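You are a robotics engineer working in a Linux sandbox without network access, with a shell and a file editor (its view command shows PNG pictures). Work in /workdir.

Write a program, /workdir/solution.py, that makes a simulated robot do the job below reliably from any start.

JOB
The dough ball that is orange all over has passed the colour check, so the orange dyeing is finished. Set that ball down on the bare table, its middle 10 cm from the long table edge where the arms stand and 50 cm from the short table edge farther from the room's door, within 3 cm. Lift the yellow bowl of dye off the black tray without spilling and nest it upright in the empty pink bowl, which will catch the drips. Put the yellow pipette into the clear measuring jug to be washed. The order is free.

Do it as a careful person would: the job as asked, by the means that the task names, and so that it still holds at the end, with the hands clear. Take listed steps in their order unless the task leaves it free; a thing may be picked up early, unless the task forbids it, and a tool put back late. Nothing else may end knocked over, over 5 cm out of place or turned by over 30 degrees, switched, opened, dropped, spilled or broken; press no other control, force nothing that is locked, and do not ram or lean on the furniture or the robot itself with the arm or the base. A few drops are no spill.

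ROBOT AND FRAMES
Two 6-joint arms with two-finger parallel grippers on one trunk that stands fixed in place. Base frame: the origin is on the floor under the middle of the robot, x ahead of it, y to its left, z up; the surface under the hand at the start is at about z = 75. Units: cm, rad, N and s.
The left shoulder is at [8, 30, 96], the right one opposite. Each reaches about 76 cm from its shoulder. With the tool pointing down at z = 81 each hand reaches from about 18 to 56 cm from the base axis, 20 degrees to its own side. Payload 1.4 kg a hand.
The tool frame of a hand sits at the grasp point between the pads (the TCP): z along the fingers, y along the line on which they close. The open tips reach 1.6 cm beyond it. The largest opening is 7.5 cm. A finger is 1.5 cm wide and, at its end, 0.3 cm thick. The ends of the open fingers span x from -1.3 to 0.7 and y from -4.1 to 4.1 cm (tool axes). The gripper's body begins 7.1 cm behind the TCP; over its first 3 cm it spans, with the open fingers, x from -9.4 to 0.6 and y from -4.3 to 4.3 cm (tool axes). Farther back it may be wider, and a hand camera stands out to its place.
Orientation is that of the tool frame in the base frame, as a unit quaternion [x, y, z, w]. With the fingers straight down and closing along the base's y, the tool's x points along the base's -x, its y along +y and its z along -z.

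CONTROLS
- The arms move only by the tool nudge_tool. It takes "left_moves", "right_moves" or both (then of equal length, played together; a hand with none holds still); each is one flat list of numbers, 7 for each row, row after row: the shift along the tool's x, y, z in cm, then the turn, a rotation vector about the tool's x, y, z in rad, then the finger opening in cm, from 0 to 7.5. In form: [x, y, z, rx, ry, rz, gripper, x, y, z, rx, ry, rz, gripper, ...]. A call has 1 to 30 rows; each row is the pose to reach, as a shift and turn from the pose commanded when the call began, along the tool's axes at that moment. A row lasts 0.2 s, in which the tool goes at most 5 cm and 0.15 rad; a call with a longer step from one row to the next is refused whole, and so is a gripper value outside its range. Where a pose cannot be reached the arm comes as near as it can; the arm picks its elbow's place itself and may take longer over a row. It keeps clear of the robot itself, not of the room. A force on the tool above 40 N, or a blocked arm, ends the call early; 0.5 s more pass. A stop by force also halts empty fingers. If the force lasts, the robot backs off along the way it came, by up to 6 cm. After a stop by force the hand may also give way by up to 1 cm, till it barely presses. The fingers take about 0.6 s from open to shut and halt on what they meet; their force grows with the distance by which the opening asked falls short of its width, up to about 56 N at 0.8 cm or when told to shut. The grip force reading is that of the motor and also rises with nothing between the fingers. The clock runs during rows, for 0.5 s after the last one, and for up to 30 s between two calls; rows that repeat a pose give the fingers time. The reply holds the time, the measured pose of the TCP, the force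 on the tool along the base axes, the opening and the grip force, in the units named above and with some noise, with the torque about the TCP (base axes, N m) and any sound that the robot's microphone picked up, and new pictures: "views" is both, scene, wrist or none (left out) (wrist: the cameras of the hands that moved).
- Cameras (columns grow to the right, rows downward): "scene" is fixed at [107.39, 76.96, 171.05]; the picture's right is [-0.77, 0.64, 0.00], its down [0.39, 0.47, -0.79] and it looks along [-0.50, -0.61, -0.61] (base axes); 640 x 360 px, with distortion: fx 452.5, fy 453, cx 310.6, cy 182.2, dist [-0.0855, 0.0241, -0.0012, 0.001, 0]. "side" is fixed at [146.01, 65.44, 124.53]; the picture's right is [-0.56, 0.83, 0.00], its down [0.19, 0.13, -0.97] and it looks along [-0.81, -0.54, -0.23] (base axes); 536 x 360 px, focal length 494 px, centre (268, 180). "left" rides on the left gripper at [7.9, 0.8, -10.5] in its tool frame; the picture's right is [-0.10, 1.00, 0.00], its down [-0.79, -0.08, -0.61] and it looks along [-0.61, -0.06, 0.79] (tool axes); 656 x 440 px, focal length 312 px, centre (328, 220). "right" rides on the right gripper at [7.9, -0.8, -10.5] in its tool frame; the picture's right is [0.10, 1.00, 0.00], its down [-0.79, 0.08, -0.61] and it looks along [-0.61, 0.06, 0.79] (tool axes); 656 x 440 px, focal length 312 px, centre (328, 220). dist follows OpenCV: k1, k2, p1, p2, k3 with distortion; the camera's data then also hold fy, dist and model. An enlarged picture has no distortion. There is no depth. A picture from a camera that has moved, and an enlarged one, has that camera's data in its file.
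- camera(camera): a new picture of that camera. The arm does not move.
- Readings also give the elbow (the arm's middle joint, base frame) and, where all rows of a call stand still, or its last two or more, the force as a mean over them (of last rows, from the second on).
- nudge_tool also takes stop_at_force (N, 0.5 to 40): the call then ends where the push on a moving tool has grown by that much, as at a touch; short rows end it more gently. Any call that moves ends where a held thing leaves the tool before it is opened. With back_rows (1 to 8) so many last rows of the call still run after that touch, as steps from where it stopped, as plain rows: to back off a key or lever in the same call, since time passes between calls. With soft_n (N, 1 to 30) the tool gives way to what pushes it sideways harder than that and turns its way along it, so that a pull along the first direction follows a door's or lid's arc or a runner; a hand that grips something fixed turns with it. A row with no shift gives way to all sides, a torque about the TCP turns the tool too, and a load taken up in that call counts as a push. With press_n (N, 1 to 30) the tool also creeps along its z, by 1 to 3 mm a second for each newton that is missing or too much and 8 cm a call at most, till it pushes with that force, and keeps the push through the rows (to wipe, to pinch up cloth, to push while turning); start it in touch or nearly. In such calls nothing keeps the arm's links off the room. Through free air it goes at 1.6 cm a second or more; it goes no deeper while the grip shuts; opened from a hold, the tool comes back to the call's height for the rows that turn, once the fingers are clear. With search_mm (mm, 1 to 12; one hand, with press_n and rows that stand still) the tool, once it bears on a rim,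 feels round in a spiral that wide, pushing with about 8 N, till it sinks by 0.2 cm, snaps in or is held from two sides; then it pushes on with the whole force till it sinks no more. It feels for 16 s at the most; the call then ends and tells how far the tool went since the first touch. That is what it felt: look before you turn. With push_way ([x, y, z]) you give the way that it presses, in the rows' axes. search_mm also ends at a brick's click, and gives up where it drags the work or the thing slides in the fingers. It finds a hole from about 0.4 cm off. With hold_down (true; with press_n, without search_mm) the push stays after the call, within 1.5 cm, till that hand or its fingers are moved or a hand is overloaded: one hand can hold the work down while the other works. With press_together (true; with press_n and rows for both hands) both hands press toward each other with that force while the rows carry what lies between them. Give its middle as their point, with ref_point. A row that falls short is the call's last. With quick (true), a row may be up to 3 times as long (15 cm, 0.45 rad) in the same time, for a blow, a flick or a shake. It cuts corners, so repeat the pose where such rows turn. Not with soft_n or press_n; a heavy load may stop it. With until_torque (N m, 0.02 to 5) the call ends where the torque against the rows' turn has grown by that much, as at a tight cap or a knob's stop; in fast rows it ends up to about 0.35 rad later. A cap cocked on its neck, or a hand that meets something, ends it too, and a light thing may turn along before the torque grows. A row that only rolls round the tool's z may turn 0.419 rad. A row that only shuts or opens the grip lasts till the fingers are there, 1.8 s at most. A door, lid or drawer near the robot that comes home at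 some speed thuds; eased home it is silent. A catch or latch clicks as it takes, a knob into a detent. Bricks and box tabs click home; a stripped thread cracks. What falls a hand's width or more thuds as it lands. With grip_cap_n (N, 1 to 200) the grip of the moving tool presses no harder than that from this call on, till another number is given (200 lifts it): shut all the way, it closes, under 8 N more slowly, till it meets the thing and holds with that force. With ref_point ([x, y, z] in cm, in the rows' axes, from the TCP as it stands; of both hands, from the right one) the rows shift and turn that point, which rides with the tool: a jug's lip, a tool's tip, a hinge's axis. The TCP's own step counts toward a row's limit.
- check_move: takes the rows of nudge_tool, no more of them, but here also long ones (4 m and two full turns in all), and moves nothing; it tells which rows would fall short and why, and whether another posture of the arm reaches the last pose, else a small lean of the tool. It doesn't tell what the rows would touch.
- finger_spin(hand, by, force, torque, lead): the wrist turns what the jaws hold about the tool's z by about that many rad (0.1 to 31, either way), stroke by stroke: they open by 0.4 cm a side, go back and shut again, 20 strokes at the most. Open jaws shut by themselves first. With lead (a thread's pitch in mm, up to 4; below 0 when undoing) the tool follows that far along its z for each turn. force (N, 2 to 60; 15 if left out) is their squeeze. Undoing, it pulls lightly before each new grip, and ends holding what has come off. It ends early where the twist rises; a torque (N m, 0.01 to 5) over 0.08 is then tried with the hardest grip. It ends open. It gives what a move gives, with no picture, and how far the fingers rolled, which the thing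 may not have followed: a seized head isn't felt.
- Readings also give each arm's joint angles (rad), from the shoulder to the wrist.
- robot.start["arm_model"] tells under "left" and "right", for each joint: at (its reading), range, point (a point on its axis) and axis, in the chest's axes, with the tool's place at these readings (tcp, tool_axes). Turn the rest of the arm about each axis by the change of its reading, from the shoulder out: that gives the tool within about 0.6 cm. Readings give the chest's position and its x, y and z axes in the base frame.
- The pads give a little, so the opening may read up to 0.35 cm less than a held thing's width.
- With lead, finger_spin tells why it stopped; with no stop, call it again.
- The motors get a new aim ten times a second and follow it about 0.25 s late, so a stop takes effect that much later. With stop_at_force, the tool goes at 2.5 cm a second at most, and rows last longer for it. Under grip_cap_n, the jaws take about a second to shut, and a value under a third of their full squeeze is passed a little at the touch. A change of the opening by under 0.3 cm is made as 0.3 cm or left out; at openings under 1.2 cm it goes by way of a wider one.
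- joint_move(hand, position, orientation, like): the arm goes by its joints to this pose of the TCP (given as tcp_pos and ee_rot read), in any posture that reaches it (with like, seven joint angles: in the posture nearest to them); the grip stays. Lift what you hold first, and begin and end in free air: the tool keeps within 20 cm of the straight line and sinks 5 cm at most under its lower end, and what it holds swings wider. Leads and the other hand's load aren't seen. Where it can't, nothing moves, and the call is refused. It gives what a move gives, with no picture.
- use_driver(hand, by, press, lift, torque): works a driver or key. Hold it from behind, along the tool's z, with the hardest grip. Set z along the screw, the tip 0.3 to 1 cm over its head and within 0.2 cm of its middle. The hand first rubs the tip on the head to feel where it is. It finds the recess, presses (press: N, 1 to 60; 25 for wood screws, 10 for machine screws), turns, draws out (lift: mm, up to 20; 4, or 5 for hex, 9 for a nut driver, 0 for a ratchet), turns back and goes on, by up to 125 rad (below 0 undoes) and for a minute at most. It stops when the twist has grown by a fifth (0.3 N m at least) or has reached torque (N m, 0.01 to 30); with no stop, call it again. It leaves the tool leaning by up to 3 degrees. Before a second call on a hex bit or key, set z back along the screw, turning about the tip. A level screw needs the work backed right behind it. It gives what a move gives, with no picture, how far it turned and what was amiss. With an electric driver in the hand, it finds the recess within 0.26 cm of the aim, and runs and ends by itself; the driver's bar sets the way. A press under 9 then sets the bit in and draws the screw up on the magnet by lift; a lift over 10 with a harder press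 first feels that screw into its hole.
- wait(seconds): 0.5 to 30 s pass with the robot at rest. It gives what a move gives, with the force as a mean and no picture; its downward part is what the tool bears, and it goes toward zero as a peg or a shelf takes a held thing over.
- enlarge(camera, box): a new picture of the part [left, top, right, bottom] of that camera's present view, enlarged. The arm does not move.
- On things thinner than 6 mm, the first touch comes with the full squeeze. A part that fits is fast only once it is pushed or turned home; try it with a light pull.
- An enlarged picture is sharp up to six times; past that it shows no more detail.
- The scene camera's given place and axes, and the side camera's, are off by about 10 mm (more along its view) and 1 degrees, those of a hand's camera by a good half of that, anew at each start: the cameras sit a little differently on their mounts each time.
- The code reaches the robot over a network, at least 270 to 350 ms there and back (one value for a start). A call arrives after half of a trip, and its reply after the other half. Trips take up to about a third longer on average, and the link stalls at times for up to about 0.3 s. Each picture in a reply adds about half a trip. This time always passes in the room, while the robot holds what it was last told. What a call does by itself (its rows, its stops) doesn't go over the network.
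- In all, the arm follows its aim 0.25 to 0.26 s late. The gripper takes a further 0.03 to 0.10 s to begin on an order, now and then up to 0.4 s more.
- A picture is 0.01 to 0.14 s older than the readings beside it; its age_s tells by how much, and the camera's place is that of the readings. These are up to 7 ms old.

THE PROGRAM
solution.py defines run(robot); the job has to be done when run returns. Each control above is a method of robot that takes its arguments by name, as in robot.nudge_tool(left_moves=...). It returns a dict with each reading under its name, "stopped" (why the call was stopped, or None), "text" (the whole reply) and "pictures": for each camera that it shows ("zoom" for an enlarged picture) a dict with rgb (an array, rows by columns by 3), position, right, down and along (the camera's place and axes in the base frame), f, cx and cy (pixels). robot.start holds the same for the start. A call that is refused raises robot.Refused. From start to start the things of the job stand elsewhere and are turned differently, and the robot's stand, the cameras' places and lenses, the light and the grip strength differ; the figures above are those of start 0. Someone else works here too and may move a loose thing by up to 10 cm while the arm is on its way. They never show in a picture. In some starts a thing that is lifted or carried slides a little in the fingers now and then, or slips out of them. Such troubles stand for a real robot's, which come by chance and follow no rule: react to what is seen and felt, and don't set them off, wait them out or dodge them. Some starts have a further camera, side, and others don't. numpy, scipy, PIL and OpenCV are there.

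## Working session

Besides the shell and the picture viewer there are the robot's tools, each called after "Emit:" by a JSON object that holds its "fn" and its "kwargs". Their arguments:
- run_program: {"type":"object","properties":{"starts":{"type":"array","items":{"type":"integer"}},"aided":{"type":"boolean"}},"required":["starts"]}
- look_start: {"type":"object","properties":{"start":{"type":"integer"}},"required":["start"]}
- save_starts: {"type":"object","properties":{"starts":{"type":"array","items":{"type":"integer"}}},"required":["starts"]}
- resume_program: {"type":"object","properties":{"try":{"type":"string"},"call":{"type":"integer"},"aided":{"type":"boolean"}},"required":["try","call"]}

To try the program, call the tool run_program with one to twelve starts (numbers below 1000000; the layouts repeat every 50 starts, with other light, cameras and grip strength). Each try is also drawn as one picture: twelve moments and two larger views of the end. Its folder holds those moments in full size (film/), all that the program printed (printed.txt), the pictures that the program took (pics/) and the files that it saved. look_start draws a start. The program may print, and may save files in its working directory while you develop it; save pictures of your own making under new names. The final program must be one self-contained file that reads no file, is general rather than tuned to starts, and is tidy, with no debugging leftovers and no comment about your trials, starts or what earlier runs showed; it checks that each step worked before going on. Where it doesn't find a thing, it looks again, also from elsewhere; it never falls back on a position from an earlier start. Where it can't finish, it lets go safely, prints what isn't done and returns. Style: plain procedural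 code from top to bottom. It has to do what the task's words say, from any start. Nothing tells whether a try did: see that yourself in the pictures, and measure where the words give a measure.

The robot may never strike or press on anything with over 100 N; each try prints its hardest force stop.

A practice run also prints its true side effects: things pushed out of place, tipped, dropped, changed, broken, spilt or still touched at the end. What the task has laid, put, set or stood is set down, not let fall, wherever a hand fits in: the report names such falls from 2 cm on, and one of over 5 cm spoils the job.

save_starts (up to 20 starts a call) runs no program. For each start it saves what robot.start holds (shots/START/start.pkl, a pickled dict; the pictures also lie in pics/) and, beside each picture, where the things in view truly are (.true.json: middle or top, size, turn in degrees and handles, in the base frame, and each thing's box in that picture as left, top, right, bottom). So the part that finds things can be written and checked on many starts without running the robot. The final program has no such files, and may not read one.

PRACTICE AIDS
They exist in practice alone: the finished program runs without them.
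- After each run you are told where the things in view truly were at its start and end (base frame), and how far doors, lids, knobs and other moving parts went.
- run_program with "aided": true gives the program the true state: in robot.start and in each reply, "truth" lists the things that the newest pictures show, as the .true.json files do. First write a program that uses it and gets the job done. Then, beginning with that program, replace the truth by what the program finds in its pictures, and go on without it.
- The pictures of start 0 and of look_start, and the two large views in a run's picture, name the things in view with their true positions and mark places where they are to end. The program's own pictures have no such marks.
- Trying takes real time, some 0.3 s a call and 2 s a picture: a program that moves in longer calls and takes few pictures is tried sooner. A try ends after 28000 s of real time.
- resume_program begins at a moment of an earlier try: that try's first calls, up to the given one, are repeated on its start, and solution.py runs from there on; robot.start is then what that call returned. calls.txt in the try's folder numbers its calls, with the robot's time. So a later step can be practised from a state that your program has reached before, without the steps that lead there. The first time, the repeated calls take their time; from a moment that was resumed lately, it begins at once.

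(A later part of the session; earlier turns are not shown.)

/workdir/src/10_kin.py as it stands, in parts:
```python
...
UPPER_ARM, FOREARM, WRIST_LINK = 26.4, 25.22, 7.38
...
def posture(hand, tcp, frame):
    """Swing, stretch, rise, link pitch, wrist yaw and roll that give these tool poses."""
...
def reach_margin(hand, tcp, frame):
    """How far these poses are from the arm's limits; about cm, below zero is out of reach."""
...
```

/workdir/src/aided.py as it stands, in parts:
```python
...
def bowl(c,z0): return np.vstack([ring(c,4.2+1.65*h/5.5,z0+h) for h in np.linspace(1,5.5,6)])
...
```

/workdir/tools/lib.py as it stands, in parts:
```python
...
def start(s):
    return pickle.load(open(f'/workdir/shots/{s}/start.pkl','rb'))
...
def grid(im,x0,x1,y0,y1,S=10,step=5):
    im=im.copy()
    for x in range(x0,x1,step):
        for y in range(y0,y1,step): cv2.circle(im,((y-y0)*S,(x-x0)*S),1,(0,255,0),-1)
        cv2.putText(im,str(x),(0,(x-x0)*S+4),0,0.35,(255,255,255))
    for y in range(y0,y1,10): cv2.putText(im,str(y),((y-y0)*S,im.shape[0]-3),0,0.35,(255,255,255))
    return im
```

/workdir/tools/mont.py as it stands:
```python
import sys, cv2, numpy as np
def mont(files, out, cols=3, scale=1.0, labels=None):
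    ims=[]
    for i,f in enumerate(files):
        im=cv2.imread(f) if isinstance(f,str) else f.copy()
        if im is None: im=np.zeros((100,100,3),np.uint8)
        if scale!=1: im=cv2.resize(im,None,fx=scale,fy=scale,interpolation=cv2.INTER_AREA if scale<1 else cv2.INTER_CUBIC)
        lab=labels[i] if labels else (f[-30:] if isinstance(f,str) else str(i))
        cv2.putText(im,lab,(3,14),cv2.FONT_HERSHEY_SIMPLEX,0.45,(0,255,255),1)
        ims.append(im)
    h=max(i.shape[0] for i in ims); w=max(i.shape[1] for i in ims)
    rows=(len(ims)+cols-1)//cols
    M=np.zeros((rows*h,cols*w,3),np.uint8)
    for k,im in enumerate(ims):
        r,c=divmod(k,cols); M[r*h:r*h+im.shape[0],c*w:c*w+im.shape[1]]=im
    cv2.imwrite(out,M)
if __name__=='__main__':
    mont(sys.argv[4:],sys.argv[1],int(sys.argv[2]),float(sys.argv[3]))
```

View /workdir/start0/pics/000_scene.png

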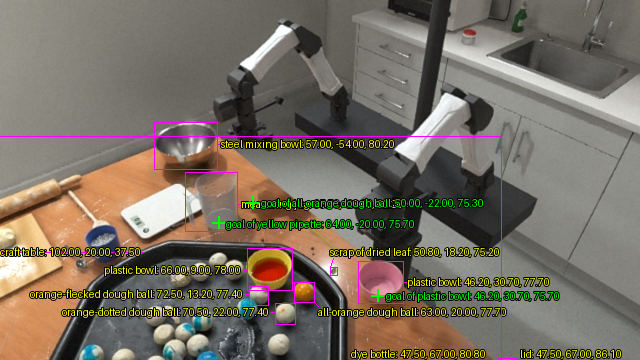

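```bash
cd /workdir; cat > tools/kin.py <<'P'
import numpy as np
from scipy.spatial.transform import Rotation
from scipy.spatial import cKDTree
UP=np.array([0,0,1.]); TABLE_Z=75
exec(open('/workdir/src/10_kin.py').read())
P
python3 - <<'P'
import pickle,sys
sys.path.insert(0,'tools')
from kin import *
np.set_printoptions(precision=1,suppress=True,linewidth=200)
d,chk=pickle.load(open('runs/006_start0/data.pkl','rb'))
rows=sorted(chk,key=lambda c:posture('left',c[0],c[1])[1])
for P,F,t in rows:
    print(posture('left',P,F),round(float(reach_margin('left',P,F)),1),t[:130].replace('\n',' | ') if 'every row' not in t else 'ok')
P
```

```text
[  8.6  15.9  36.4  27.3  -2.  -60.7] -4.1 ok
[-11.6  16.   16.4  30.1  -0.4 -80.3] -4.0 ok
[-16.5  16.9  22.9   6.5 -11.5 133.8] -5.6 left hand would fall short: row 1 (row 1: joint 6 at its end (1 is at the shoulder); short by 2.4 cm and 0.297 rad; no clear postu
[-38.   16.9  26.4  21.7   7.   67.2] -3.1 ok
[ -21.4   16.9   24.    18.9   12.6 -123.4] -3.1 left hand would fall short: row 1 (row 1: joint 6 at its end (1 is at the shoulder); short by 0.9 cm and 0.052 rad; no clear postu
[  6.9  18.3  12.8  10.1 -39.4 155.4] -12.8 left hand would fall short: row 1 (row 1: joint 6 at its end (1 is at the shoulder); short by 4.3 cm and 0.541 rad; no clear postu
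[ -5.2  18.5  27.3  26.5 -33.8 151.9] -11.6 left hand would fall short: row 1 (row 1: joint 6 at its end (1 is at the shoulder); short by 7.6 cm and 0.995 rad; no clear postu
[   5.4   18.6    6.7   39.7   16.4 -118.9] -1.4 ok
[ -2.2  19.   16.1  35.    6.3 -90.1] -1.0 ok
[ -20.    19.5   42.8    6.7   16.7 -141.9] -8.3 left hand would fall short: row 1 (row 1: joint 6 at its end (1 is at the shoulder); short by 2.6 cm and 0.244 rad; no clear postu
[-31.8  20.1  13.8  -5.   43.2 171.1] -18.0 left hand would fall short: row 1 (row 1: joint 6 at its end (1 is at the shoulder); short by 5.7 cm and 0.663 rad; no clear postu
[ 24.7  20.3  15.3  16.2 -39.1 121.3] -1.4 left hand would fall short: row 1 (row 1: joint 6 at its end (1 is at the shoulder); short by 0.3 cm and 0.035 rad; no clear postu
[ -3.4  20.4  35.1  30.5 -16.4  34.1] 0.4 ok
[ -20.9   21.    30.7    9.5   37.1 -121.8] -1.6 left hand would fall short: row 1 (row 1: joint 6 at its end (1 is at the shoulder); short by 0.4 cm and 0.035 rad; no clear postu
[  1.9  21.2  34.7  29.9 -20.8   2.9] 1.2 ok
[  1.6  21.2  21.7  40.4   2.2 -69.2] 1.2 ok
[-25.2  21.5  22.2  30.5   6.4  20.2] 1.5 ok
[-22.1  21.6  24.2  30.3  -0.4  69.8] 1.6 ok
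[-17.   21.7  28.1  30.5  -5.5   9. ] 1.7 ok
[  1.9  21.9  13.4  42.4  -4.6 -53.8] 1.9 ok
[  -6.3   22.1   19.7   14.5   37.6 -128.4] -3.8 left hand would fall short: row 1 (row 1: joint 6 at its end (1 is at the shoulder); short by 1.1 cm and 0.122 rad; no clear postu
[ 29.7  22.5  38.8  24.2 -13.2 -43.4] 2.5 ok
[ -31.9   23.1   26.    11.4   39.2 -152.5] -11.8 left hand would fall short: row 1 (row 1: joint 6 at its end (1 is at the shoulder); short by 4.1 cm and 0.332 rad; no clear postu
[-7.5 23.2 30.4 34.3 -6.9 66. ] 3.2 ok
[ 19.9  23.3  20.9   6.5 -19.1 132.6] -5.2 left hand would fall short: row 1 (row 1: joint 6 at its end (1 is at the shoulder); short by 1.6 cm and 0.209 rad; no clear postu
[  8.1  24.2  28.7  27.6 -16.8  95.7] 4.2 ok
[-34.1  24.3  32.6  12.5  10.8  31.6] 4.3 ok
[-19.1  24.3  38.6  19.5  -4.9  61.9] 4.3 ok
[ 6.8 24.5 18.8 26.4  2.7 76.4] 4.5 ok
[ -12.4   24.5   13.9   21.3   28.3 -116.4] 0.2 ok
[ 15.2  25.4  30.5  26.2 -12.8  -4.8] 5.4 ok
[  7.9  25.7  24.   12.8 -29.3 120.6] -1.2 ok
[  3.4  26.2  23.1  18.   10.7 -26.7] 6.2 ok
[ 14.5  26.3  28.9  13.1 -28.9 -37.3] 6.3 ok
[ 11.3  26.3  28.   24.6 -30.9 109. ] 2.7 ok
[-4.5 26.6 27.3 13.5 -4.1 22. ] 6.6 ok
[ 18.6  26.6  28.9  15.9 -15.9  18.4] 6.6 ok
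[ 27.5  26.7  17.1   8.9 -24.1 -16.7] 6.7 ok
[  18.2   27.    27.    27.3    3.7 -108.9] 2.7 ok
[-26.   27.8   9.   34.6  28.7  23. ] 7.8 ok
[-13.1  27.8  16.8  21.8   5.7 -76.8] 7.8 ok
[ -9.   27.9  24.6  12.4 -15.4  33. ] 7.9 ok
[ -9.6  28.   12.7   4.7 -10.6 146.8] -9.9 left hand would fall short: row 1 (row 1: joint 6 at its end (1 is at the shoulder); short by 4.5 cm and 0.524 rad; no clear postu
[ 11.7  29.1  20.6   6.2 -14.6 121.6] -1.5 left hand would fall short: row 1 (row 1: joint 6 at its end (1 is at the shoulder); short by 0.4 cm and 0.052 rad; no clear postu
[10.7 29.8 22.7 31.2 17.2 -9.6] 9.8 ok
[ 22.6  50.    3.6  25.3 -34.1 124.3] -2.4 left hand would fall short: row 1 (row 1: joint 6 at its end (1 is at the shoulder); short by 1.6 cm and 0.105 rad; no clear postu
[-21.9  50.   14.9  19.7 -23.2  79.4] 1.3 ok
[  1.2  50.    1.2  29.6 -34.3 135.7] -6.2 left hand would fall short: row 1 (row 1: joint 6 at its end (1 is at the shoulder); short by 4.7 cm and 0.279 rad; no clear postu
[ 18.5  50.1   9.8   8.4 -11.7 -22.4] 1.2 ok
[ -4.2  50.1  10.5  10.2 -12.3 149.4] -10.8 left hand would fall short: row 1 (row 1: joint 6 at its end (1 is at the shoulder); short by 7.0 cm and 0.541 rad; no clear postu
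[ -5.6  50.2  12.   15.9  18.4 -90.6] 1.1 ok
[-26.   50.2   9.8  28.8  10.4  39.3] 1.1 ok
[ -7.9  50.3   7.2   7.4 -15.3  15.7] 1.0 ok
[ -22.    50.3   12.8   12.1   41.2 -154.6] -12.5 left hand would fall short: row 1 (row 1: joint 6 at its end (1 is at the shoulder); short by 9.3 cm and 0.454 rad; no clear postu
[ 1.  50.4 12.8  6.  11.6 29.4] 0.9 ok
[-20.8  50.4  12.5  38.5  24.1 -70. ] 0.9 ok
[-16.2  50.6  14.2  18.2   9.   -4.7] 0.7 ok
[  4.9  50.6  12.1  13.4  -7.  126.4] -3.1 left hand would fall short: row 1 (row 1: joint 6 at its end (1 is at the shoulder); short by 2.1 cm and 0.14 rad; no clear postur
[-35.2  50.6   2.7  19.1  41.1  36.7] 0.7 ok
[ -14.4   50.6   13.7   11.1   21.  -149.5] -10.8 left hand would fall short: row 1 (row 1: joint 6 at its end (1 is at the shoulder); short by 8.6 cm and 0.436 rad; no clear postu
[-19.5  50.6  10.6   6.3 -13.3 131.8] -4.9 left hand would fall short: row 1 (row 1: joint 6 at its end (1 is at the shoulder); short by 3.6 cm and 0.262 rad; no clear postu
[  8.2  50.8   9.7  17.7  -5.5 104.5] 0.5 ok
[-24.6  51.   15.8  28.   23.  -20.5] 0.3 ok
[12.6 51.1  5.4 34.8 -9.6  2.9] 0.2 ok
[ 12.3  51.3  17.3   5.1 -10.6 171.6] -18.2 left hand would fall short: row 1 (row 1: joint 6 at its end (1 is at the shoulder); short by 9.3 cm and 0.89 rad; no clear postur
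[  4.2  51.4   7.1  23.1 -39.2  96.1] -0.1 ok
[  0.   51.5   6.    6.6 -15.5 -27.7] -0.2 ok
[  1.4  51.5   4.6  31.2 -28.3 -54.9] -0.2 ok
[ -5.6  51.5  11.2   9.4 -28.   73.1] -0.2 ok
[ -0.6  51.8  15.6   8.7  19.9 -16.2] -0.5 left hand would fall short: row 1 (row 1: the arm can't take that pose from this posture; short by 0.4 cm and 0.0 rad; no clear po
```

```bash
cd /workdir; python3 - <<'P'
import pickle,sys
sys.path.insert(0,'tools')
from kin import *
import lib
np.set_printoptions(precision=2,suppress=True,linewidth=200)
s=lib.start(0); print(s['arm_model']['left'])
d,chk=pickle.load(open('runs/006_start0/data.pkl','rb'))
for h,path,m0,m1,(Pm,Rm),F in d[:21]:
    print(h,'step',path[-1][0]-path[0][0],'lag',Pm-path[-1][0],np.degrees(Rotation.from_matrix(Rm@path[-1][1].T).as_rotvec()),'dq',np.degrees(np.array(m1)-m0))
P
```

```text
{'at': [0.00489, 0.46548, 0.0, 1.62874, 1.04214, 1.57848, -0.00454], 'range': [[-2.58309, 3.01942], [-1.53589, 2.05949], [0.0, 0.0], [0.03491, 3.05433], [-1.53589, 1.53589], [0.03491, 3.10669], [-2.05949, 2.05949]], 'point': [[6.0, 30.0, -4.09], [8.0, 29.99, 0.0], [8.0, 29.99, 0.0], [19.85, 29.93, 23.59], [44.07, 29.81, 16.54], [48.06, 29.8, 9.16], [44.12, 29.84, 5.61]], 'axis': [[0.0, 0.0, -1.0], [0.0048, 1.0, 0.0], [0.0, 0.0, 0.0], [0.0048, 1.0, 0.0], [0.0048, 1.0, 0.0], [1.0, -0.0048, 0.0051], [-0.0052, -0.0077, 1.0]], 'slides': [False, False, False, False, False, False, False], 'tcp': [39.79, 29.99, -7.51], 'tool_axes': [[-0.9999, 0.0094, -0.0051], [0.0094, 0.9999, 0.0078], [0.0052, 0.0077, -1.0]]}
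left step [ 0.49 -0.59  0.64] lag [0.01 0.18 0.43] [ 0.07 -0.75 -0.05] dq [ 0.57  1.2   0.   -3.44  1.43  0.    0.11]
left step [1.18 0.11 2.2 ] lag [0.02 0.03 0.4 ] [ 0.06 -0.59  0.07] dq [ -0.11   3.67   0.   -11.57   7.91   0.     0.  ]
left step [ 0.12 -0.87 -2.34] lag [0.1  0.12 0.88] [-0.19 -0.72 -0.4 ] dq [ 0.74  0.74  0.    3.21 -4.13  0.06  0.4 ]
left step [ 0.   -0.08  0.39] lag [0.05 0.11 0.47] [-0.19 -0.72 -0.4 ] dq [0.06 0.   0.   0.06 0.   0.   0.  ]
left step [0.1  0.1  0.99] lag [0.1  0.06 0.54] [-0.21 -0.83 -0.39] dq [ 0.    0.17  0.   -2.75  2.41  0.    0.06]
left step [-0.43  2.35  0.74] lag [ 0.21 -0.22 -0.69] [0.05 0.38 0.08] dq [-2.06  0.    0.    0.46  1.09 -0.74 -1.6 ]
left step [-0.12 -0.38  0.04] lag [ 0.26  0.03 -0.72] [ 0.09  0.37 -0.02] dq [ 0.06 -0.11  0.    0.11  0.    0.    0.11]
left step [-0.28  0.27  0.1 ] lag [ 0.01 -0.26 -0.51] [-0.36  0.8  -0.12] dq [-0.4  -0.57  0.    0.63 -0.11 -0.06 -0.29]
left step [ 0.23 -0.16  0.28] lag [-0.2  -0.15 -0.74] [-0.29  0.72 -0.09] dq [ 0.    0.11  0.   -0.11  0.23  0.06  0.  ]
left step [ 2.36 -0.05 -3.23] lag [-0.29 -0.16  0.02] [-0.29  0.38 -0.16] dq [ 0.23  6.76  0.   -3.5  -3.78  0.    0.  ]
left step [-2.27  0.41 -0.96] lag [-0.01 -0.19 -0.55] [-0.18  0.71  0.11] dq [-0.63 -1.49  0.    6.42 -4.41 -0.06 -0.29]
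left step [ 0.17 -0.36  0.06] lag [-0.17  0.01 -0.62] [-0.2   0.79 -0.07] dq [0.34 0.   0.   0.   0.   0.06 0.11]
left step [-1.04 -2.83  2.63] lag [ 0.23  0.03 -0.37] [-0.12  0.01 -0.27] dq [ 4.18 -5.1   0.    0.4   3.61  2.35  3.21]
left step [ 0.51 -0.2  -0.84] lag [-0.27 -0.02  0.15] [-0.21  0.12 -0.22] dq [ 0.29  0.52  0.    0.   -0.4   0.06  0.29]
left step [ 2.75  2.11 -1.99] lag [-0.33 -0.15  0.07] [0.36 0.34 0.11] dq [-2.81  6.19  0.   -5.1  -1.72 -0.23 -2.29]
left step [-1.   -0.06  0.01] lag [-0.06 -0.08 -0.51] [0.37 0.91 0.13] dq [-0.06 -0.52  0.    2.01 -0.8   0.   -0.11]
left step [ 0.74 -1.44  1.91] lag [-0.22  0.14 -0.74] [ 0.11  0.73 -0.17] dq [ 1.66 -0.46  0.   -3.32  3.84  0.11  1.49]
left step [-0.14 -0.24  0.28] lag [-0.17  0.04 -0.78] [-0.05  0.87 -0.35] dq [ 0.63 -0.4   0.   -0.17  0.57  0.    0.52]
left step [-0.38  0.08 -0.11] lag [ 0.18 -0.03 -0.25] [-0.    0.38 -0.26] dq [-0.11 -0.8   0.    0.29  0.    0.    0.  ]
left step [ 0.05  0.02 -1.  ] lag [ 0.14 -0.03  0.25] [ 0.05 -0.11 -0.18] dq [ 0.    0.06  0.    1.32 -1.89  0.   -0.11]
left step [-1.32  0.85  1.95] lag [ 0.32 -0.05 -0.27] [ 0.26 -0.01  0.01] dq [-1.32 -3.21  0.    0.69  2.52 -0.11 -0.97]
```

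```bash
cd /workdir; cat > tools/fric.py <<'P'
import pickle,sys
sys.path.insert(0,'tools')
from kin import *
import matplotlib; matplotlib.use('Agg'); import matplotlib.pyplot as plt
P
python3 -c "import matplotlib; print(matplotlib.__version__)"; cat > tools/fric.py <<'P'
import pickle,sys
sys.path.insert(0,'tools')
from kin import *
np.set_printoptions(precision=2,suppress=True,linewidth=200)
def joints(h,P,R):
    sw,s,rise,link,yaw,roll=posture(h,P,R); s=min(s,51.6)
    up=rise+np.degrees(np.arccos((s*s+UPPER_ARM**2-FOREARM**2)/(2*s*UPPER_ARM)))
    fo=rise-np.degrees(np.arccos((s*s+FOREARM**2-UPPER_ARM**2)/(2*s*FOREARM)))
    return np.array([sw,up,fo-up,link-fo,yaw,roll])
for st in (0,9):
    d,chk=pickle.load(open(f'runs/006_start{st}/data.pkl','rb'))
    prev=None; T=[]
    for k,(h,path,m0,m1,(Pm,Rm),F) in enumerate(d):
        qc0=joints(h,*path[0]); qc=joints(h,*path[-1]); qm=joints(h,Pm,Rm)
        T.append((h,k//7,qc-qc0,qm-qc,posture(h,*path[-1])[1],np.degrees(np.array(m1)-m0)[[0,1,3,4,5,6]]))
    for g in range(10):
        G=[t for t in T if t[1]==g]; out=f'{st} {G[0][0]:5} D {np.mean([t[4] for t in G]):.0f} '
        for j in range(6):
            pos=[t[3][j] for t in G if t[2][j]>0 and abs(t[5][j])>0.3]; neg=[t[3][j] for t in G if t[2][j]<0 and abs(t[5][j])>0.3]
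            f=lambda a: f'{np.mean(a):5.2f}±{np.std(a):.2f}' if a else '    -     '
            out+=f'| {f(pos)} {f(neg)} '
        print(out)
P
python3 tools/fric.py
```

```text
0 left  D 48 | -0.24±0.00  0.20±0.03 |     -       0.73±0.10 | -0.62±0.19  0.67±0.10 | -0.56±0.00  0.43±0.19 |     -       0.21±0.00 | -0.26±0.00  0.45±0.00 
0 left  D 34 | -0.25±0.01  0.14±0.04 | -0.85±0.03  0.57±0.11 | -0.37±0.00  0.34±0.08 | -0.31±0.13  0.57±0.00 | -0.36±0.00     -      |     -       0.31±0.00 
0 left  D 36 | -0.31±0.06  0.16±0.04 | -0.83±0.09  0.57±0.00 | -0.55±0.07  0.45±0.12 | -0.40±0.07  0.47±0.09 |     -          -      | -0.26±0.09  0.42±0.03 
0 left  D 46 |     -       0.21±0.02 | -1.19±0.09  0.56±0.04 | -0.39±0.04  0.92±0.08 | -0.73±0.00  0.16±0.05 |     -          -      |     -       0.41±0.04 
0 left  D 38 | -0.30±0.00  0.12±0.03 | -0.81±0.12  0.54±0.00 | -0.39±0.00  0.31±0.09 | -0.32±0.15  0.49±0.05 | -0.22±0.01     -      | -0.32±0.00  0.38±0.03 
0 right D 42 | -0.29±0.01  0.24±0.04 | -0.77±0.16  0.54±0.14 | -0.31±0.25  0.28±0.11 | -0.17±0.04 -0.16±0.00 |     -          -      | -0.17±0.03  0.39±0.09 
0 right D 33 | -0.22±0.05  0.44±0.09 | -0.76±0.17  0.41±0.00 | -0.59±0.00  0.44±0.20 |     -       0.39±0.00 | -0.59±0.00  0.26±0.00 | -0.34±0.03  0.36±0.11 
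0 right D 39 | -0.24±0.08  0.15±0.00 | -0.82±0.00  0.61±0.03 | -0.64±0.10  0.48±0.09 | -0.46±0.00  0.46±0.11 | -0.27±0.00     -      | -0.37±0.06  0.18±0.00 
0 right D 31 | -0.16±0.04  0.31±0.05 | -0.69±0.00     -      | -0.71±0.14  0.46±0.17 | -0.30±0.19  0.51±0.05 |     -       0.32±0.00 | -0.15±0.03  0.38±0.03 
0 right D 39 | -0.19±0.01  0.22±0.00 | -0.68±0.00  0.76±0.00 | -0.77±0.00  0.18±0.00 | -0.34±0.00  0.54±0.11 |     -       0.36±0.00 | -0.43±0.00  0.04±0.00 
9 left  D 48 | -0.32±0.00  0.23±0.02 | -1.12±0.00  0.24±0.11 |  0.43±0.29  0.79±0.23 | -1.03±0.00 -0.25±0.31 |     -       0.39±0.00 | -0.28±0.00  0.43±0.00 
9 left  D 34 | -0.23±0.08  0.18±0.10 | -0.95±0.17  0.49±0.01 | -0.25±0.00  0.46±0.18 | -0.63±0.11 -0.06±0.00 | -0.39±0.00     -      | -0.39±0.00  0.42±0.00 
9 left  D 36 | -0.13±0.05  0.28±0.00 | -0.84±0.15  0.54±0.00 | -0.50±0.08  0.50±0.20 | -0.58±0.10  0.42±0.05 |     -       0.27±0.00 | -0.05±0.02  0.57±0.00 
9 left  D 46 |     -       0.19±0.02 | -0.86±0.02  0.70±0.06 | -0.58±0.15  0.27±0.12 | -0.23±0.03  0.36±0.16 |     -          -      |     -       0.21±0.07 
9 left  D 38 | -0.16±0.00  0.24±0.09 | -0.84±0.04  0.35±0.00 | -0.63±0.00  0.32±0.20 | -0.38±0.27  0.42±0.26 | -0.51±0.00     -      | -0.24±0.00  0.33±0.04 
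9 right D 42 | -0.21±0.04  0.27±0.01 | -0.91±0.08  0.53±0.15 | -0.43±0.21  0.48±0.10 | -0.48±0.08  0.19±0.00 |     -          -      | -0.26±0.05  0.25±0.03 
9 right D 33 | -0.16±0.03  0.42±0.06 | -0.64±0.01     -      | -0.50±0.00  0.36±0.03 | -0.26±0.00  0.43±0.00 | -0.56±0.00  0.24±0.00 | -0.28±0.02  0.44±0.05 
9 right D 39 | -0.19±0.07  0.31±0.02 | -0.80±0.00  0.66±0.08 | -0.57±0.13  0.38±0.16 | -0.35±0.00  0.48±0.07 | -0.44±0.00     -      | -0.28±0.12  0.28±0.00 
9 right D 31 | -0.19±0.04  0.33±0.08 | -0.66±0.00     -      | -0.79±0.08  0.37±0.33 | -0.20±0.17  0.76±0.06 |     -       0.31±0.00 | -0.15±0.04  0.19±0.22 
9 right D 39 | -0.17±0.02  0.29±0.00 | -0.96±0.00  0.79±0.00 | -0.73±0.00     -      | -0.44±0.00  0.34±0.07 |     -       0.38±0.00 | -0.34±0.00  0.22±0.00 Traceback (most recent call last):
  File "<string>", line 1, in <module>
    import matplotlib; print(matplotlib.__version__)
    ^^^^^^^^^^^^^^^^^
ModuleNotFoundError: No module named 'matplotlib'
```

```bash
cd /workdir; cat tools/ba.py; ls runs/004_start3/pics | grep png | tr '\n' ' '; python3 tools/mont.py out/m.png 3 0.75 $(ls runs/004_start3/pics/*right.png | head -9)
```

```text
import sys; sys.path.insert(0,'/workdir/tools')
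from lib import *
from scipy.optimize import least_squares
from scipy.sparse import lil_matrix
def Rc(p): 
    return Rot.from_matrix(np.c_[p['right'],p['down'],p['along']]).as_matrix()
def backproj(p,uv,z,R=None,C=None):
    R=Rc(p) if R is None else R; C=p['position'] if C is None else C
    d=np.c_[(uv[:,0]-p['cx'])/p['f'],(uv[:,1]-p['cy'])/p['f'],np.ones(len(uv))]@R.T
    return C+d*((z-C[2])/d[:,2])[:,None]
X0,Y0,S=30,-85,12
def feats(p):
    xs,ys=np.meshgrid(np.arange(0,55*S)/S+X0,np.arange(0,150*S)/S+Y0,indexing='ij')
    P=np.c_[xs.ravel(),ys.ravel(),np.full(xs.size,75.)]
    uv=proj(p,P).astype(np.float32); dep=(P-p['position'])@p['along']; uv[(dep<1)]=-1
    rng=np.linalg.norm(P-p['position'],axis=1); uv[rng>2.4*(p['position'][2]-75)]=-1
    o=cv2.remap(p['rgb'],uv[:,0].reshape(xs.shape),uv[:,1].reshape(xs.shape),cv2.INTER_CUBIC)
    hsv=cv2.cvtColor(cv2.GaussianBlur(o,(0,0),3),cv2.COLOR_RGB2HSV)
    m=((hsv[...,0]>4)&(hsv[...,0]<18)&(hsv[...,1]>60)&(hsv[...,2]>50)).astype(np.uint8)
    m=cv2.erode(m,np.ones((15,15),np.uint8))
    g=np.log(cv2.cvtColor(o,cv2.COLOR_RGB2GRAY).astype(np.float32)+10)
    g=cv2.GaussianBlur(g,(0,0),1)-cv2.GaussianBlur(g,(0,0),8)
    g=np.clip(128+g*700,0,255).astype(np.uint8)
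    k,d=cv2.SIFT_create(3000,contrastThreshold=0.03).detectAndCompute(g,m)
    if d is None: return np.zeros((0,2)),np.zeros((0,2)),None
    xy=np.array([[q.pt[1]/S+X0,q.pt[0]/S+Y0] for q in k])
    return xy,proj(p,np.c_[xy,np.full(len(xy),75.)]),d
def peas(p,tr):
    out=[]
    g=cv2.cvtColor(p['rgb'],cv2.COLOR_RGB2GRAY).astype(np.float32)
    red=np.log(p['rgb'][...,0].astype(np.float32)+10)
    for X in tr:
        dep=(X-p['position'])@p['along']
        if dep<3: continue
        u=proj(p,X)[0]; r=0.45*p['f']/dep
        if not(15<u[0]<640 and 15<u[1]<425): continue
        dog=cv2.GaussianBlur(red,(0,0),r*0.6)-cv2.GaussianBlur(red,(0,0),r*1.6)
        w=int(r*2.2); x0,y0=max(0,int(u[0])-w),max(0,int(u[1])-w)
        sub=dog[y0:y0+2*w+1,x0:x0+2*w+1]; j,i=np.unravel_index(sub.argmin(),sub.shape)
        if sub.min()<-0.25 and 0<i<2*w and 0<j<2*w: out.append((X,np.array([x0+i+.5,y0+j+.5])))
    return out
def solve(pics,peaX,verbose=False):
    F=[feats(p) for p in pics]; M=[]
    for a in range(len(pics)):
        for b in range(a):
            if F[a][2] is None or F[b][2] is None or min(len(F[a][0]),len(F[b][0]))<5: continue
            mm=[m for m,n in cv2.BFMatcher().knnMatch(F[a][2],F[b][2],k=2) if m.distance<0.8*n.distance and np.linalg.norm(F[a][0][m.queryIdx]-F[b][0][m.trainIdx])<4]
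            if len(mm)<12: continue
            ia=np.array([m.queryIdx for m in mm]); ib=np.array([m.trainIdx for m in mm])
            H,ok=cv2.findHomography(F[a][0][ia],F[b][0][ib],cv2.RANSAC,0.12)
            if H is None or ok.sum()<12: continue
            ok=np.nonzero(ok.ravel())[0][:60]
            M.append((a,b,F[a][1][ia[ok]],F[b][1][ib[ok]]))
    n=len(pics); R0=[Rc(p) for p in pics]
    def cams(x):
        x=x.reshape(n,6); return [Rot.from_rotvec(x[i,:3]).as_matrix()@R0[i] for i in range(n)],[pics[i]['position']+x[i,3:] for i in range(n)]
    def upd(x):
        R,C=cams(x); return [dict(p,right=R[i][:,0],down=R[i][:,1],along=R[i][:,2],position=C[i]) for i,p in enumerate(pics)]
    x=np.zeros(6*n)
    for it in range(3):
        A=[peas(p,peaX) for p in upd(x)]
        def res(x):
            R,C=cams(x); r=[]; U=upd(x)
            for a,b,ua,ub in M:
                r.append((proj(U[b],backproj(pics[a],ua,75,R[a],C[a]))-ub).ravel())
            for i in range(n):
                for X,u in A[i]: r.append((proj(U[i],X)[0]-u)*0.7)
            r.append((x.reshape(n,6)*[10,10,10,0.6,0.6,0.6]).ravel())
            return np.concatenate(r)
        s=least_squares(res,x,loss='soft_l1',f_scale=1.0,max_nfev=25); x=s.x
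    cnt=[sum(len(m[2]) for m in M if i in m[:2]) for i in range(n)]
    return upd(x),x.reshape(n,6),cnt,[len(a) for a in A],np.median(np.abs(s.fun))
if __name__=='__main__':
    log=pickle.load(open(sys.argv[1]+'/log.pkl','rb'))
    T=[t for t in log[1]['truth'] if t['name']=='craft table'][0]['centre']; off=np.array([T[0]-102,T[1]-20,0])
    peaX=[np.array(v)+off for v in ([51.3,9.8,75.3],[50.1,7.9,75.45],[59.4,-4.1,75.4])]
    L=[dict(log[0],hand='left'),dict(log[0],hand='right')]+log[1:]
    pics=[r['pictures'][r['hand']] for r in L]
    U,x,cnt,na,med=solve(pics,peaX); print('med',med)
    pickle.dump((L,U),open(sys.argv[1]+'/ba.pkl','wb'))
    for r,p,u,xi,c,a in zip(L,pics,U,x,cnt,na):
        h=r['hand']; P=np.array(r[h+'_tcp_pos']); R=Rot.from_quat(r[h+'_ee_rot']).as_matrix()
        tcp=u['position']+Rot.from_rotvec(xi[:3]).apply(P-p['position'])
        print(h[0],np.round(P).astype(int),'rot base',np.round(np.degrees(xi[:3]),1),'tool',np.round(np.degrees(R.T@xi[:3]),1),'cam',np.round(xi[3:],1),'tcp',np.round(tcp-P,1),'tool',np.round(R.T@(tcp-P),1),c,a)
000_left.png 000_right.png 000_scene.png 000_side.png 001_left.png 002_left.png 003_left.png 004_left.png 006_left.png 007_left.png 008_left.png 010_left.png 012_left.png 013_left.png 015_left.png 016_right.png 018_right.png 019_right.png 020_right.png 022_right.png 023_right.png 025_right.png 026_right.png 027_right.png 029_right.png 030_right.png 
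```

View /workdir/out/m.png

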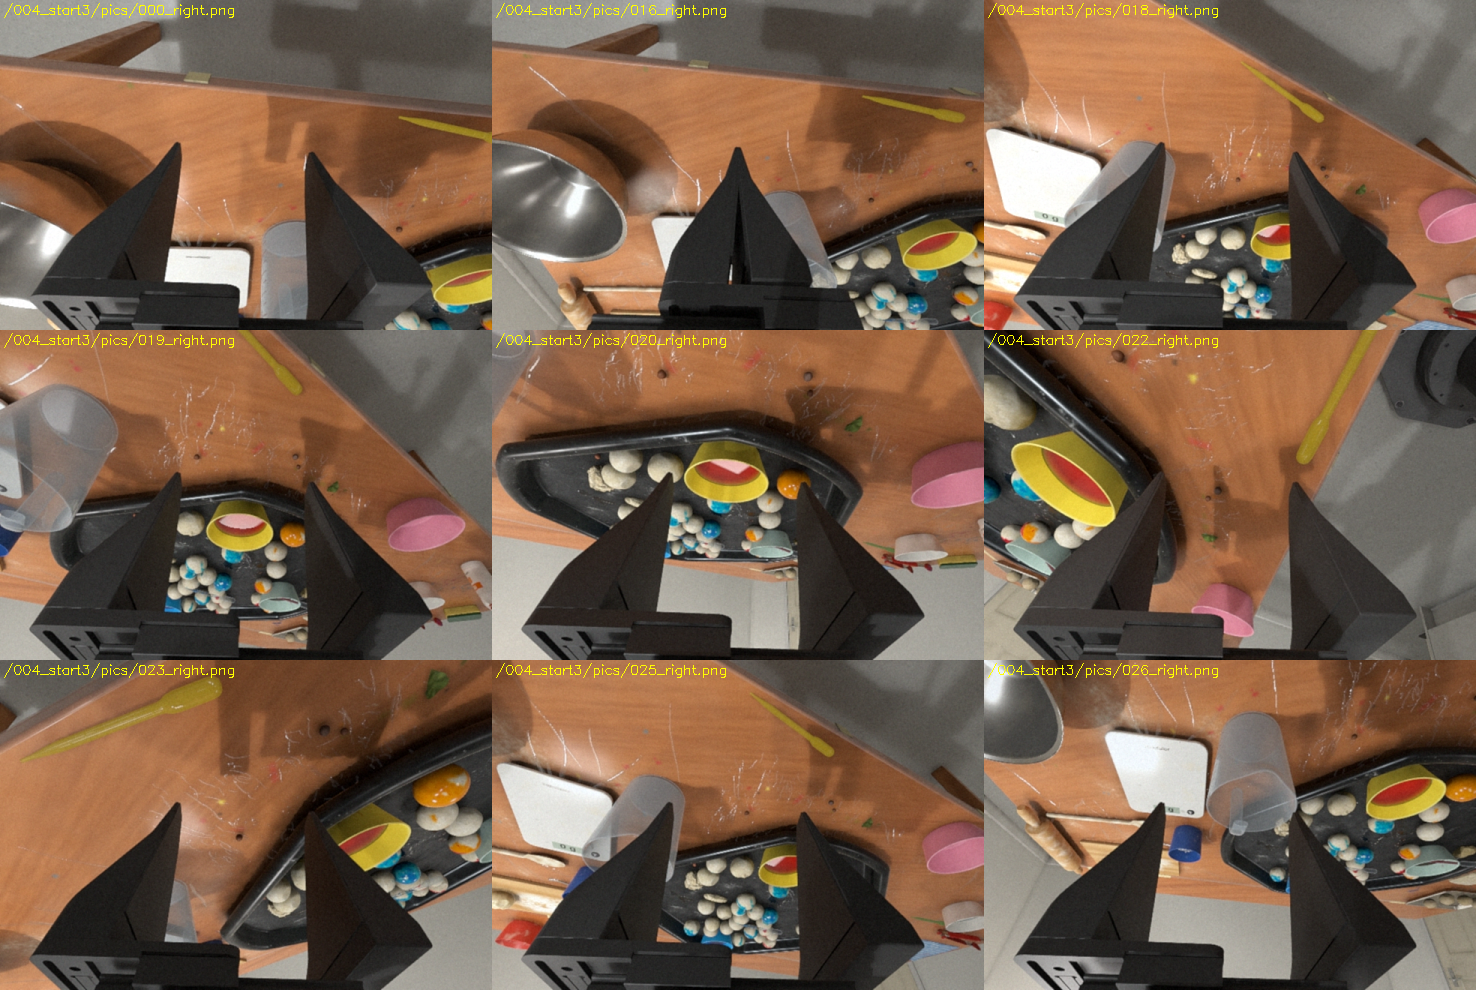

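```bash
cd /workdir; df -h . | tail -1; mkdir -p old; mv src/* old/; 
cat > src/00_head.py <<'P'
"""Tidy up after the orange dyeing.

The pipette goes into the measuring jug, the all-orange ball onto its place on the
bare table, and the yellow bowl of dye into the pink bowl.

Both hand cameras first survey the table and are calibrated on it. Each step then looks
for its thing, plans a grasp that keeps clear of everything seen, looks again on the
way down, and is repeated until a last look shows that it is done. Where one arm cannot
reach both a thing and its place, it lays the thing down within reach of the other.

Lengths are in cm and angles in degrees. A pose is a pair: the TCP and the tool's axes.
"""
from types import SimpleNamespace

import cv2
import numpy as np
from scipy.optimize import least_squares
from scipy.spatial import cKDTree
from scipy.spatial.transform import Rotation

UP = np.array([0.0, 0.0, 1.0])
FLAT = np.array([1.0, 1.0, 0.0])
TABLE_Z = 75.0

FROM_LONG_EDGE, FROM_SHORT_EDGE = 10.0, 50.0

BALL_RADIUS = 2.55
BOWL_FOOT, BOWL_RIM, BOWL_HEIGHT = 4.2, 5.85, 5.5
NESTED_RISE = 1.55
JUG_FOOT, JUG_RIM, JUG_HEIGHT = 5.2, 6.0, 14.5
PIPETTE_LENGTH = 14.8
TRAY_HEIGHT, TRAY_BORDER = 4.2, 4.0


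# ---------------------------------------------------------------- geometry

def unit(v):
    return v / np.linalg.norm(v, axis=-1, keepdims=True)


def dot(a, b):
    return np.sum(a * b, axis=-1)


def apart(a, b):
    """The horizontal distance between points."""
    return np.linalg.norm((a - b) * FLAT, axis=-1)


def at_height(point, height):
    """The point moved to this height above the table."""
    return point * FLAT + np.multiply.outer(TABLE_Z + height, UP)


def level(angle):
    """The horizontal unit vector at this bearing."""
    a = np.radians(angle)
    return np.stack([np.cos(a), np.sin(a), np.zeros_like(a)], axis=-1)


def bearing(v):
    return np.degrees(np.arctan2(v[..., 1], v[..., 0]))


def wrapped(angle):
    return (angle + 180.0) % 360.0 - 180.0


def turn(axis, angle):
    """Rotation matrices about one axis by these angles."""
    angle = np.radians(np.asarray(angle, float))
    vectors = angle.reshape(-1, 1) * np.asarray(axis, float)
    return Rotation.from_rotvec(vectors).as_matrix().reshape(angle.shape + (3, 3))


def tool_frame(heading, tilt, roll=0.0):
    """Fingers down, tilted toward the heading, and rolled about themselves."""
    return turn(UP, heading) @ turn([0, -1, 0], tilt) @ np.diag([-1.0, 1.0, -1.0]) @ turn(UP, roll)


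def angle_between(frame_a, frame_b):
    return np.degrees(Rotation.from_matrix(frame_a.T @ frame_b).magnitude())


def combinations(*choices):
    return [grid.ravel().astype(float) for grid in np.meshgrid(*choices, indexing="ij")]


P
cat > src/10_kin.py <<'P'
# ---------------------------------------------------------------- the arms

SIDE = {"left": 1.0, "right": -1.0}
UPPER_ARM, FOREARM, WRIST_LINK = 26.4, 25.22, 7.38
HAND_LENGTH, HAND_OFFSET = 16.66, 4.33
SHOULDER_AHEAD, SHOULDER_Z = 2.0, 96.0
SHORTEST_STRETCH, LONGEST_STRETCH = 17.0, 51.3
FINGER_POINTS = 48


def arm_base(hand):
    return np.array([6.0, 30.0 * SIDE[hand], 0.0])


def heading_to(hand, point):
    return bearing(point - arm_base(hand))


def joints_of(hand, tcp, frame):
    """The six joint angles for these tool poses, and how far the arm has to stretch."""
    fingers = frame[..., 2]
    wrist = tcp - HAND_LENGTH * fingers - HAND_OFFSET * frame[..., 0] - arm_base(hand)
    swing = np.arctan2(wrist[..., 1], wrist[..., 0])
    ahead, aside = level(np.degrees(swing)), level(np.degrees(swing) + 90)
    link = np.arctan2(dot(fingers, ahead), -fingers[..., 2])
    out = dot(wrist, ahead) - SHOULDER_AHEAD - WRIST_LINK * np.sin(link)
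    high = wrist[..., 2] - SHOULDER_Z + WRIST_LINK * np.cos(link)
    stretch, rise = np.hypot(out, high), np.arctan2(high, out)
    s = np.clip(stretch, 5.0, UPPER_ARM + FOREARM - 0.01)
    upper = rise + np.arccos((s * s + UPPER_ARM ** 2 - FOREARM ** 2) / (2 * s * UPPER_ARM))
    fore = rise - np.arccos((s * s + FOREARM ** 2 - UPPER_ARM ** 2) / (2 * s * FOREARM))
    back = -np.cos(link)[..., None] * ahead - np.sin(link)[..., None] * UP
    yaw = np.arcsin(np.clip(dot(fingers, aside), -1, 1))
    roll = np.arctan2(dot(np.cross(back, frame[..., 0]), fingers), dot(back, frame[..., 0]))
    return np.degrees(np.stack([swing, upper, fore - upper, link - fore, yaw, roll], axis=-1)), stretch


def pose_of(hand, joints):
    """The tool pose at these joint angles."""
    upper, fore, link = np.radians(np.cumsum(joints[1:4]))
    frame = tool_frame(joints[0], np.degrees(link)) @ turn([-1, 0, 0], joints[4]) @ turn(UP, joints[5])
    out = SHOULDER_AHEAD + UPPER_ARM * np.cos(upper) + FOREARM * np.cos(fore) + WRIST_LINK * np.sin(link)
    high = SHOULDER_Z + UPPER_ARM * np.sin(upper) + FOREARM * np.sin(fore) - WRIST_LINK * np.cos(link)
    wrist = arm_base(hand) + out * level(joints[0]) + high * UP
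    return wrist + HAND_LENGTH * frame[:, 2] + HAND_OFFSET * frame[:, 0], frame


def as_read(arm, tcp, frame):
    """What the arm's motors read when the tool truly has this pose."""
    return tcp - arm.offset, frame @ arm.skew.T


def reach_margin(arm, tcp, frame):
    """How far these poses are from the arm's limits, in about cm; below zero is out of reach."""
    joints, stretch = joints_of(arm.hand, *as_read(arm, tcp, frame))
    swing, _, _, pitch, yaw, roll = np.moveaxis(joints, -1, 0)
    angles = np.min([75 - abs(swing), 86 - abs(pitch - 76), 80 - abs(yaw), 116 - abs(roll)], axis=0)
    return np.min([LONGEST_STRETCH - stretch, stretch - SHORTEST_STRETCH, angles / 3], axis=0)


def hand_outline(hand, opening):
    """Points on the fingers, then on the gripper's body and the camera, in tool axes."""
    points = []
    for z, thick, back in [(1.6, 0.3, -1.0), (0.6, 0.4, -1.3), (-0.4, 0.55, -1.6), (-1.4, 0.8, -2.1),
                           (-2.4, 1.15, -2.7), (-3.4, 1.5, -3.5), (-4.4, 1.85, -4.6), (-5.4, 2.15, -6.2)]:
        for side in (-1, 1):
            points += [(0.7, side * opening / 2, z), (0.7, side * (opening / 2 + thick), z),
                       (back, side * (opening / 2 + 0.6 * thick), z)]
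    half = max(4.6, opening / 2 + 2.5)
    for z in (-6.5, -10.0):
        points += [(x, y, z) for x in np.linspace(-9.4, 0.6, 6) for y in (-half, half)]
        points += [(x, y, z) for x in (-9.4, 0.6) for y in np.linspace(-half, half, 7)[1:-1]]
    for z in (-13.0, -17.0):
        points += [(-HAND_OFFSET + 3.2 * np.cos(a), 3.2 * np.sin(a), z) for a in np.arange(6) * np.pi / 3]
    y = 0.9 * SIDE[hand]
    points += [(x, y, -11.7) for x in (1.0, 3.0, 5.0, 7.0)]
    points += [(9.1 + dx, y + dy, -12.1 + dz) for dy in (-1.2, 1.2)
               for dx, dz in [(1.7, 0.2), (-1.7, -0.2), (-0.2, 1.7), (0.2, -1.7)]]
    return np.array(points)


def placed(points, tcp, frame):
    """Points given in tool axes, in the base frame for each of many poses."""
    return tcp[:, None] + np.einsum("nij,mj->nmi", frame, points)


def hand_points(hand, tcp, frame, opening):
    """The hand's outline and the wrist motor in the base frame, for many poses."""
    joints = joints_of(hand, tcp, frame)[0]
    wrist = tcp - HAND_LENGTH * frame[..., 2] - HAND_OFFSET * frame[..., 0]
    motor = np.array([(x, y, z) for x in (-6.5, -10.0) for y, z in [(0, 3.4), (2.9, 1.7), (-2.9, 1.7)]])
    return np.hstack([placed(hand_outline(hand, opening), tcp, frame),
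                      placed(motor, wrist, tool_frame(joints[:, 0], joints[:, 1:4].sum(axis=1)))])


def gap_to(things, points):
    """The least distance from each set of points to the things, up to 4 cm."""
    return np.minimum(things.query(points, distance_upper_bound=4.0)[0].min(axis=-1), 4.0)


def room(arm, tcp, frame, opening, things):
    """The least distance from the hand to the things, and from all but its fingers to the table."""
    points = hand_points(arm.hand, tcp, frame, opening)
    return np.minimum(gap_to(things, points), points[:, FINGER_POINTS:, 2].min(axis=1) - TABLE_Z - 0.5)


def ease_of(arm, poses, opening, things):
    """For many candidates, each a series of poses: the worst of reach margin and room."""
    ease = 1.5 * np.min([reach_margin(arm, tcp, frame) for tcp, frame in poses], axis=0)
    for tcp, frame in poses:
        alive = ease > 0
        if alive.any():
            ease[alive] = np.minimum(ease[alive], room(arm, tcp[alive], frame[alive], opening, things))
    return ease


P
cat > src/20_move.py <<'P'
# ---------------------------------------------------------------- moving

FRICTION = np.array([0.22, 0.72, 0.5, 0.43, 0.35, 0.32])
WIDE = 7.5


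def read_pose(reply, hand):
    return np.array(reply[hand + "_tcp_pos"]), Rotation.from_quat(reply[hand + "_ee_rot"]).as_matrix()


def new_arm(robot, hand):
    """An arm's state: its last reply and command, what it holds, and its calibration."""
    return SimpleNamespace(robot=robot, hand=hand, reply=robot.start, command=read_pose(robot.start, hand),
                           opening=WIDE, load=None, sag=np.zeros(6),
                           skew=np.eye(3), offset=np.zeros(3), mount=np.zeros(3))


def tool_pose(arm):
    tcp, frame = read_pose(arm.reply, arm.hand)
    return tcp + arm.offset, frame @ arm.skew


def finger_gap(arm):
    return arm.reply[arm.hand + "_finger_gap"]


def send(arm, commands, **options):
    """Play these commanded poses as rows; tell whether they ran to the end."""
    for first in range(0, len(commands), 30):
        origin, axes = arm.command
        rows = [[*(axes.T @ (tcp - origin)), *Rotation.from_matrix(axes.T @ frame).as_rotvec(), arm.opening]
                for tcp, frame in commands[first:first + 30]]
        arm.reply = arm.robot.nudge_tool(**{arm.hand + "_moves": np.ravel(rows).tolist()}, **options)
        arm.command = commands[first + len(rows) - 1]
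        if arm.reply["stopped"] or "out of reach" in arm.reply["text"]:
            arm.command = read_pose(arm.reply, arm.hand)
            return False
    return True


def set_fingers(arm, opening, rows=4, **options):
    arm.opening = opening
    send(arm, [arm.command] * rows, **options)


def path(arm, start, end, speed):
    """Poses a row apart on a straight line that starts and ends softly, turning as the wrist can."""
    first, last = (joints_of(arm.hand, *pose)[0] for pose in (start, end))
    swept = abs(last[0] - first[0]) + abs(np.sum(last[1:4] - first[1:4])) + np.abs(last[4:] - first[4:]).sum()
    count = int(1.5 * max(np.linalg.norm(end[0] - start[0]) / (0.2 * speed), swept / min(6.0, 0.7 * speed))) + 2
    time = np.arange(1, count + 1) / count
    return [(start[0] + s * (end[0] - start[0]), pose_of(arm.hand, first + s * (last - first))[1])
            for s in time * time * (3 - 2 * time)]


def follow(arm, poses, touching=False):
    """Go through these poses, leading each joint by what friction and load hold it back."""
    at = joints_of(arm.hand, *read_pose(arm.reply, arm.hand))[0]
    lead = joints_of(arm.hand, *arm.command)[0] - at
    moved, commands = np.zeros(6, bool), []
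    for pose in poses:
        goal = joints_of(arm.hand, *as_read(arm, *pose))[0]
        moving = np.abs(goal - at) > 0.1
        lead = np.where(moving, np.sign(goal - at) * FRICTION + arm.sag, lead)
        at, moved = np.where(moving, goal, at), moved | moving
        commands.append(pose_of(arm.hand, at + lead))
    arrived = send(arm, commands)
    if arrived and not touching:
        short = at - joints_of(arm.hand, *read_pose(arm.reply, arm.hand))[0]
        arm.sag = np.clip(arm.sag + 0.7 * moved * short, -2.0, 2.0)
    return arrived


def move(arm, tcp, frame, speed=6.0, touching=False):
    """Go straight to a pose; tell how far short of it the tool ends."""
    follow(arm, path(arm, tool_pose(arm), (tcp, frame), speed), touching)
    return np.linalg.norm(tool_pose(arm)[0] - tcp)


def settle(arm, tcp, frame, speed=5.0):
    for _ in range(3):
        if move(arm, tcp, frame, speed) < 0.25:
            break


def within_reach(arm, tcp, frame):
    """The pose, drawn toward the arm's base as far as it takes to reach it."""
    nearer = tcp - np.arange(0, 30, 0.25)[:, None] * level(heading_to(arm.hand, tcp))
    return nearer[np.argmax(reach_margin(arm, nearer, frame[None].repeat(len(nearer), axis=0)) > 0.1)], frame


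def rise(arm, height, speed=6.0):
    tcp, frame = tool_pose(arm)
    move(arm, *within_reach(arm, tcp + height * UP, frame), speed)


def clearance(arm, poses, things):
    """The room that the hand, and what it holds, has at each of these poses."""
    tcp, frame = (np.array(part) for part in zip(*poses))
    free = room(arm, tcp, frame, max(arm.opening, finger_gap(arm)), things)
    if arm.load is not None:
        points = placed(arm.load, tcp, frame)
        free = np.min([free, gap_to(things, points), points[..., 2].min(axis=1) - TABLE_Z], axis=0)
    return free


def travel(arm, tcp, frame, things, speed=14.0):
    """Go to a pose: straight if the way is clear, else over the lowest height that is."""
    start, end = tool_pose(arm), (tcp, frame)
    wanted = min(2.0, clearance(arm, [start, end], things).min()) - 0.1
    for z in np.arange(min(start[0][2], tcp[2]), TABLE_Z + 35, 1.5):
        stops = [within_reach(arm, p + max(z - p[2], 0) * UP, f) for p, f in (start, end)]
        if clearance(arm, path(arm, *stops, 8.0), things).min() > wanted:
            break
    stops = [start] + [stop for stop, pose in zip(stops, (start, end)) if z > pose[0][2]] + [end]
    return follow(arm, [pose for a, b in zip(stops, stops[1:]) for pose in path(arm, a, b, speed)])


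def lookout(hand, heading, distance, height, tilt):
    return arm_base(hand) + distance * level(heading) + (TABLE_Z + height) * UP, tool_frame(heading, tilt)


def park(arm, things):
    rest = lookout(arm.hand, 20 * SIDE[arm.hand], 26, 24, 10)
    if np.linalg.norm(tool_pose(arm)[0] - rest[0]) > 2:
        travel(arm, *rest, things)


P
```

```text
/dev/vda        252G  1.8G   80G   3% /
```

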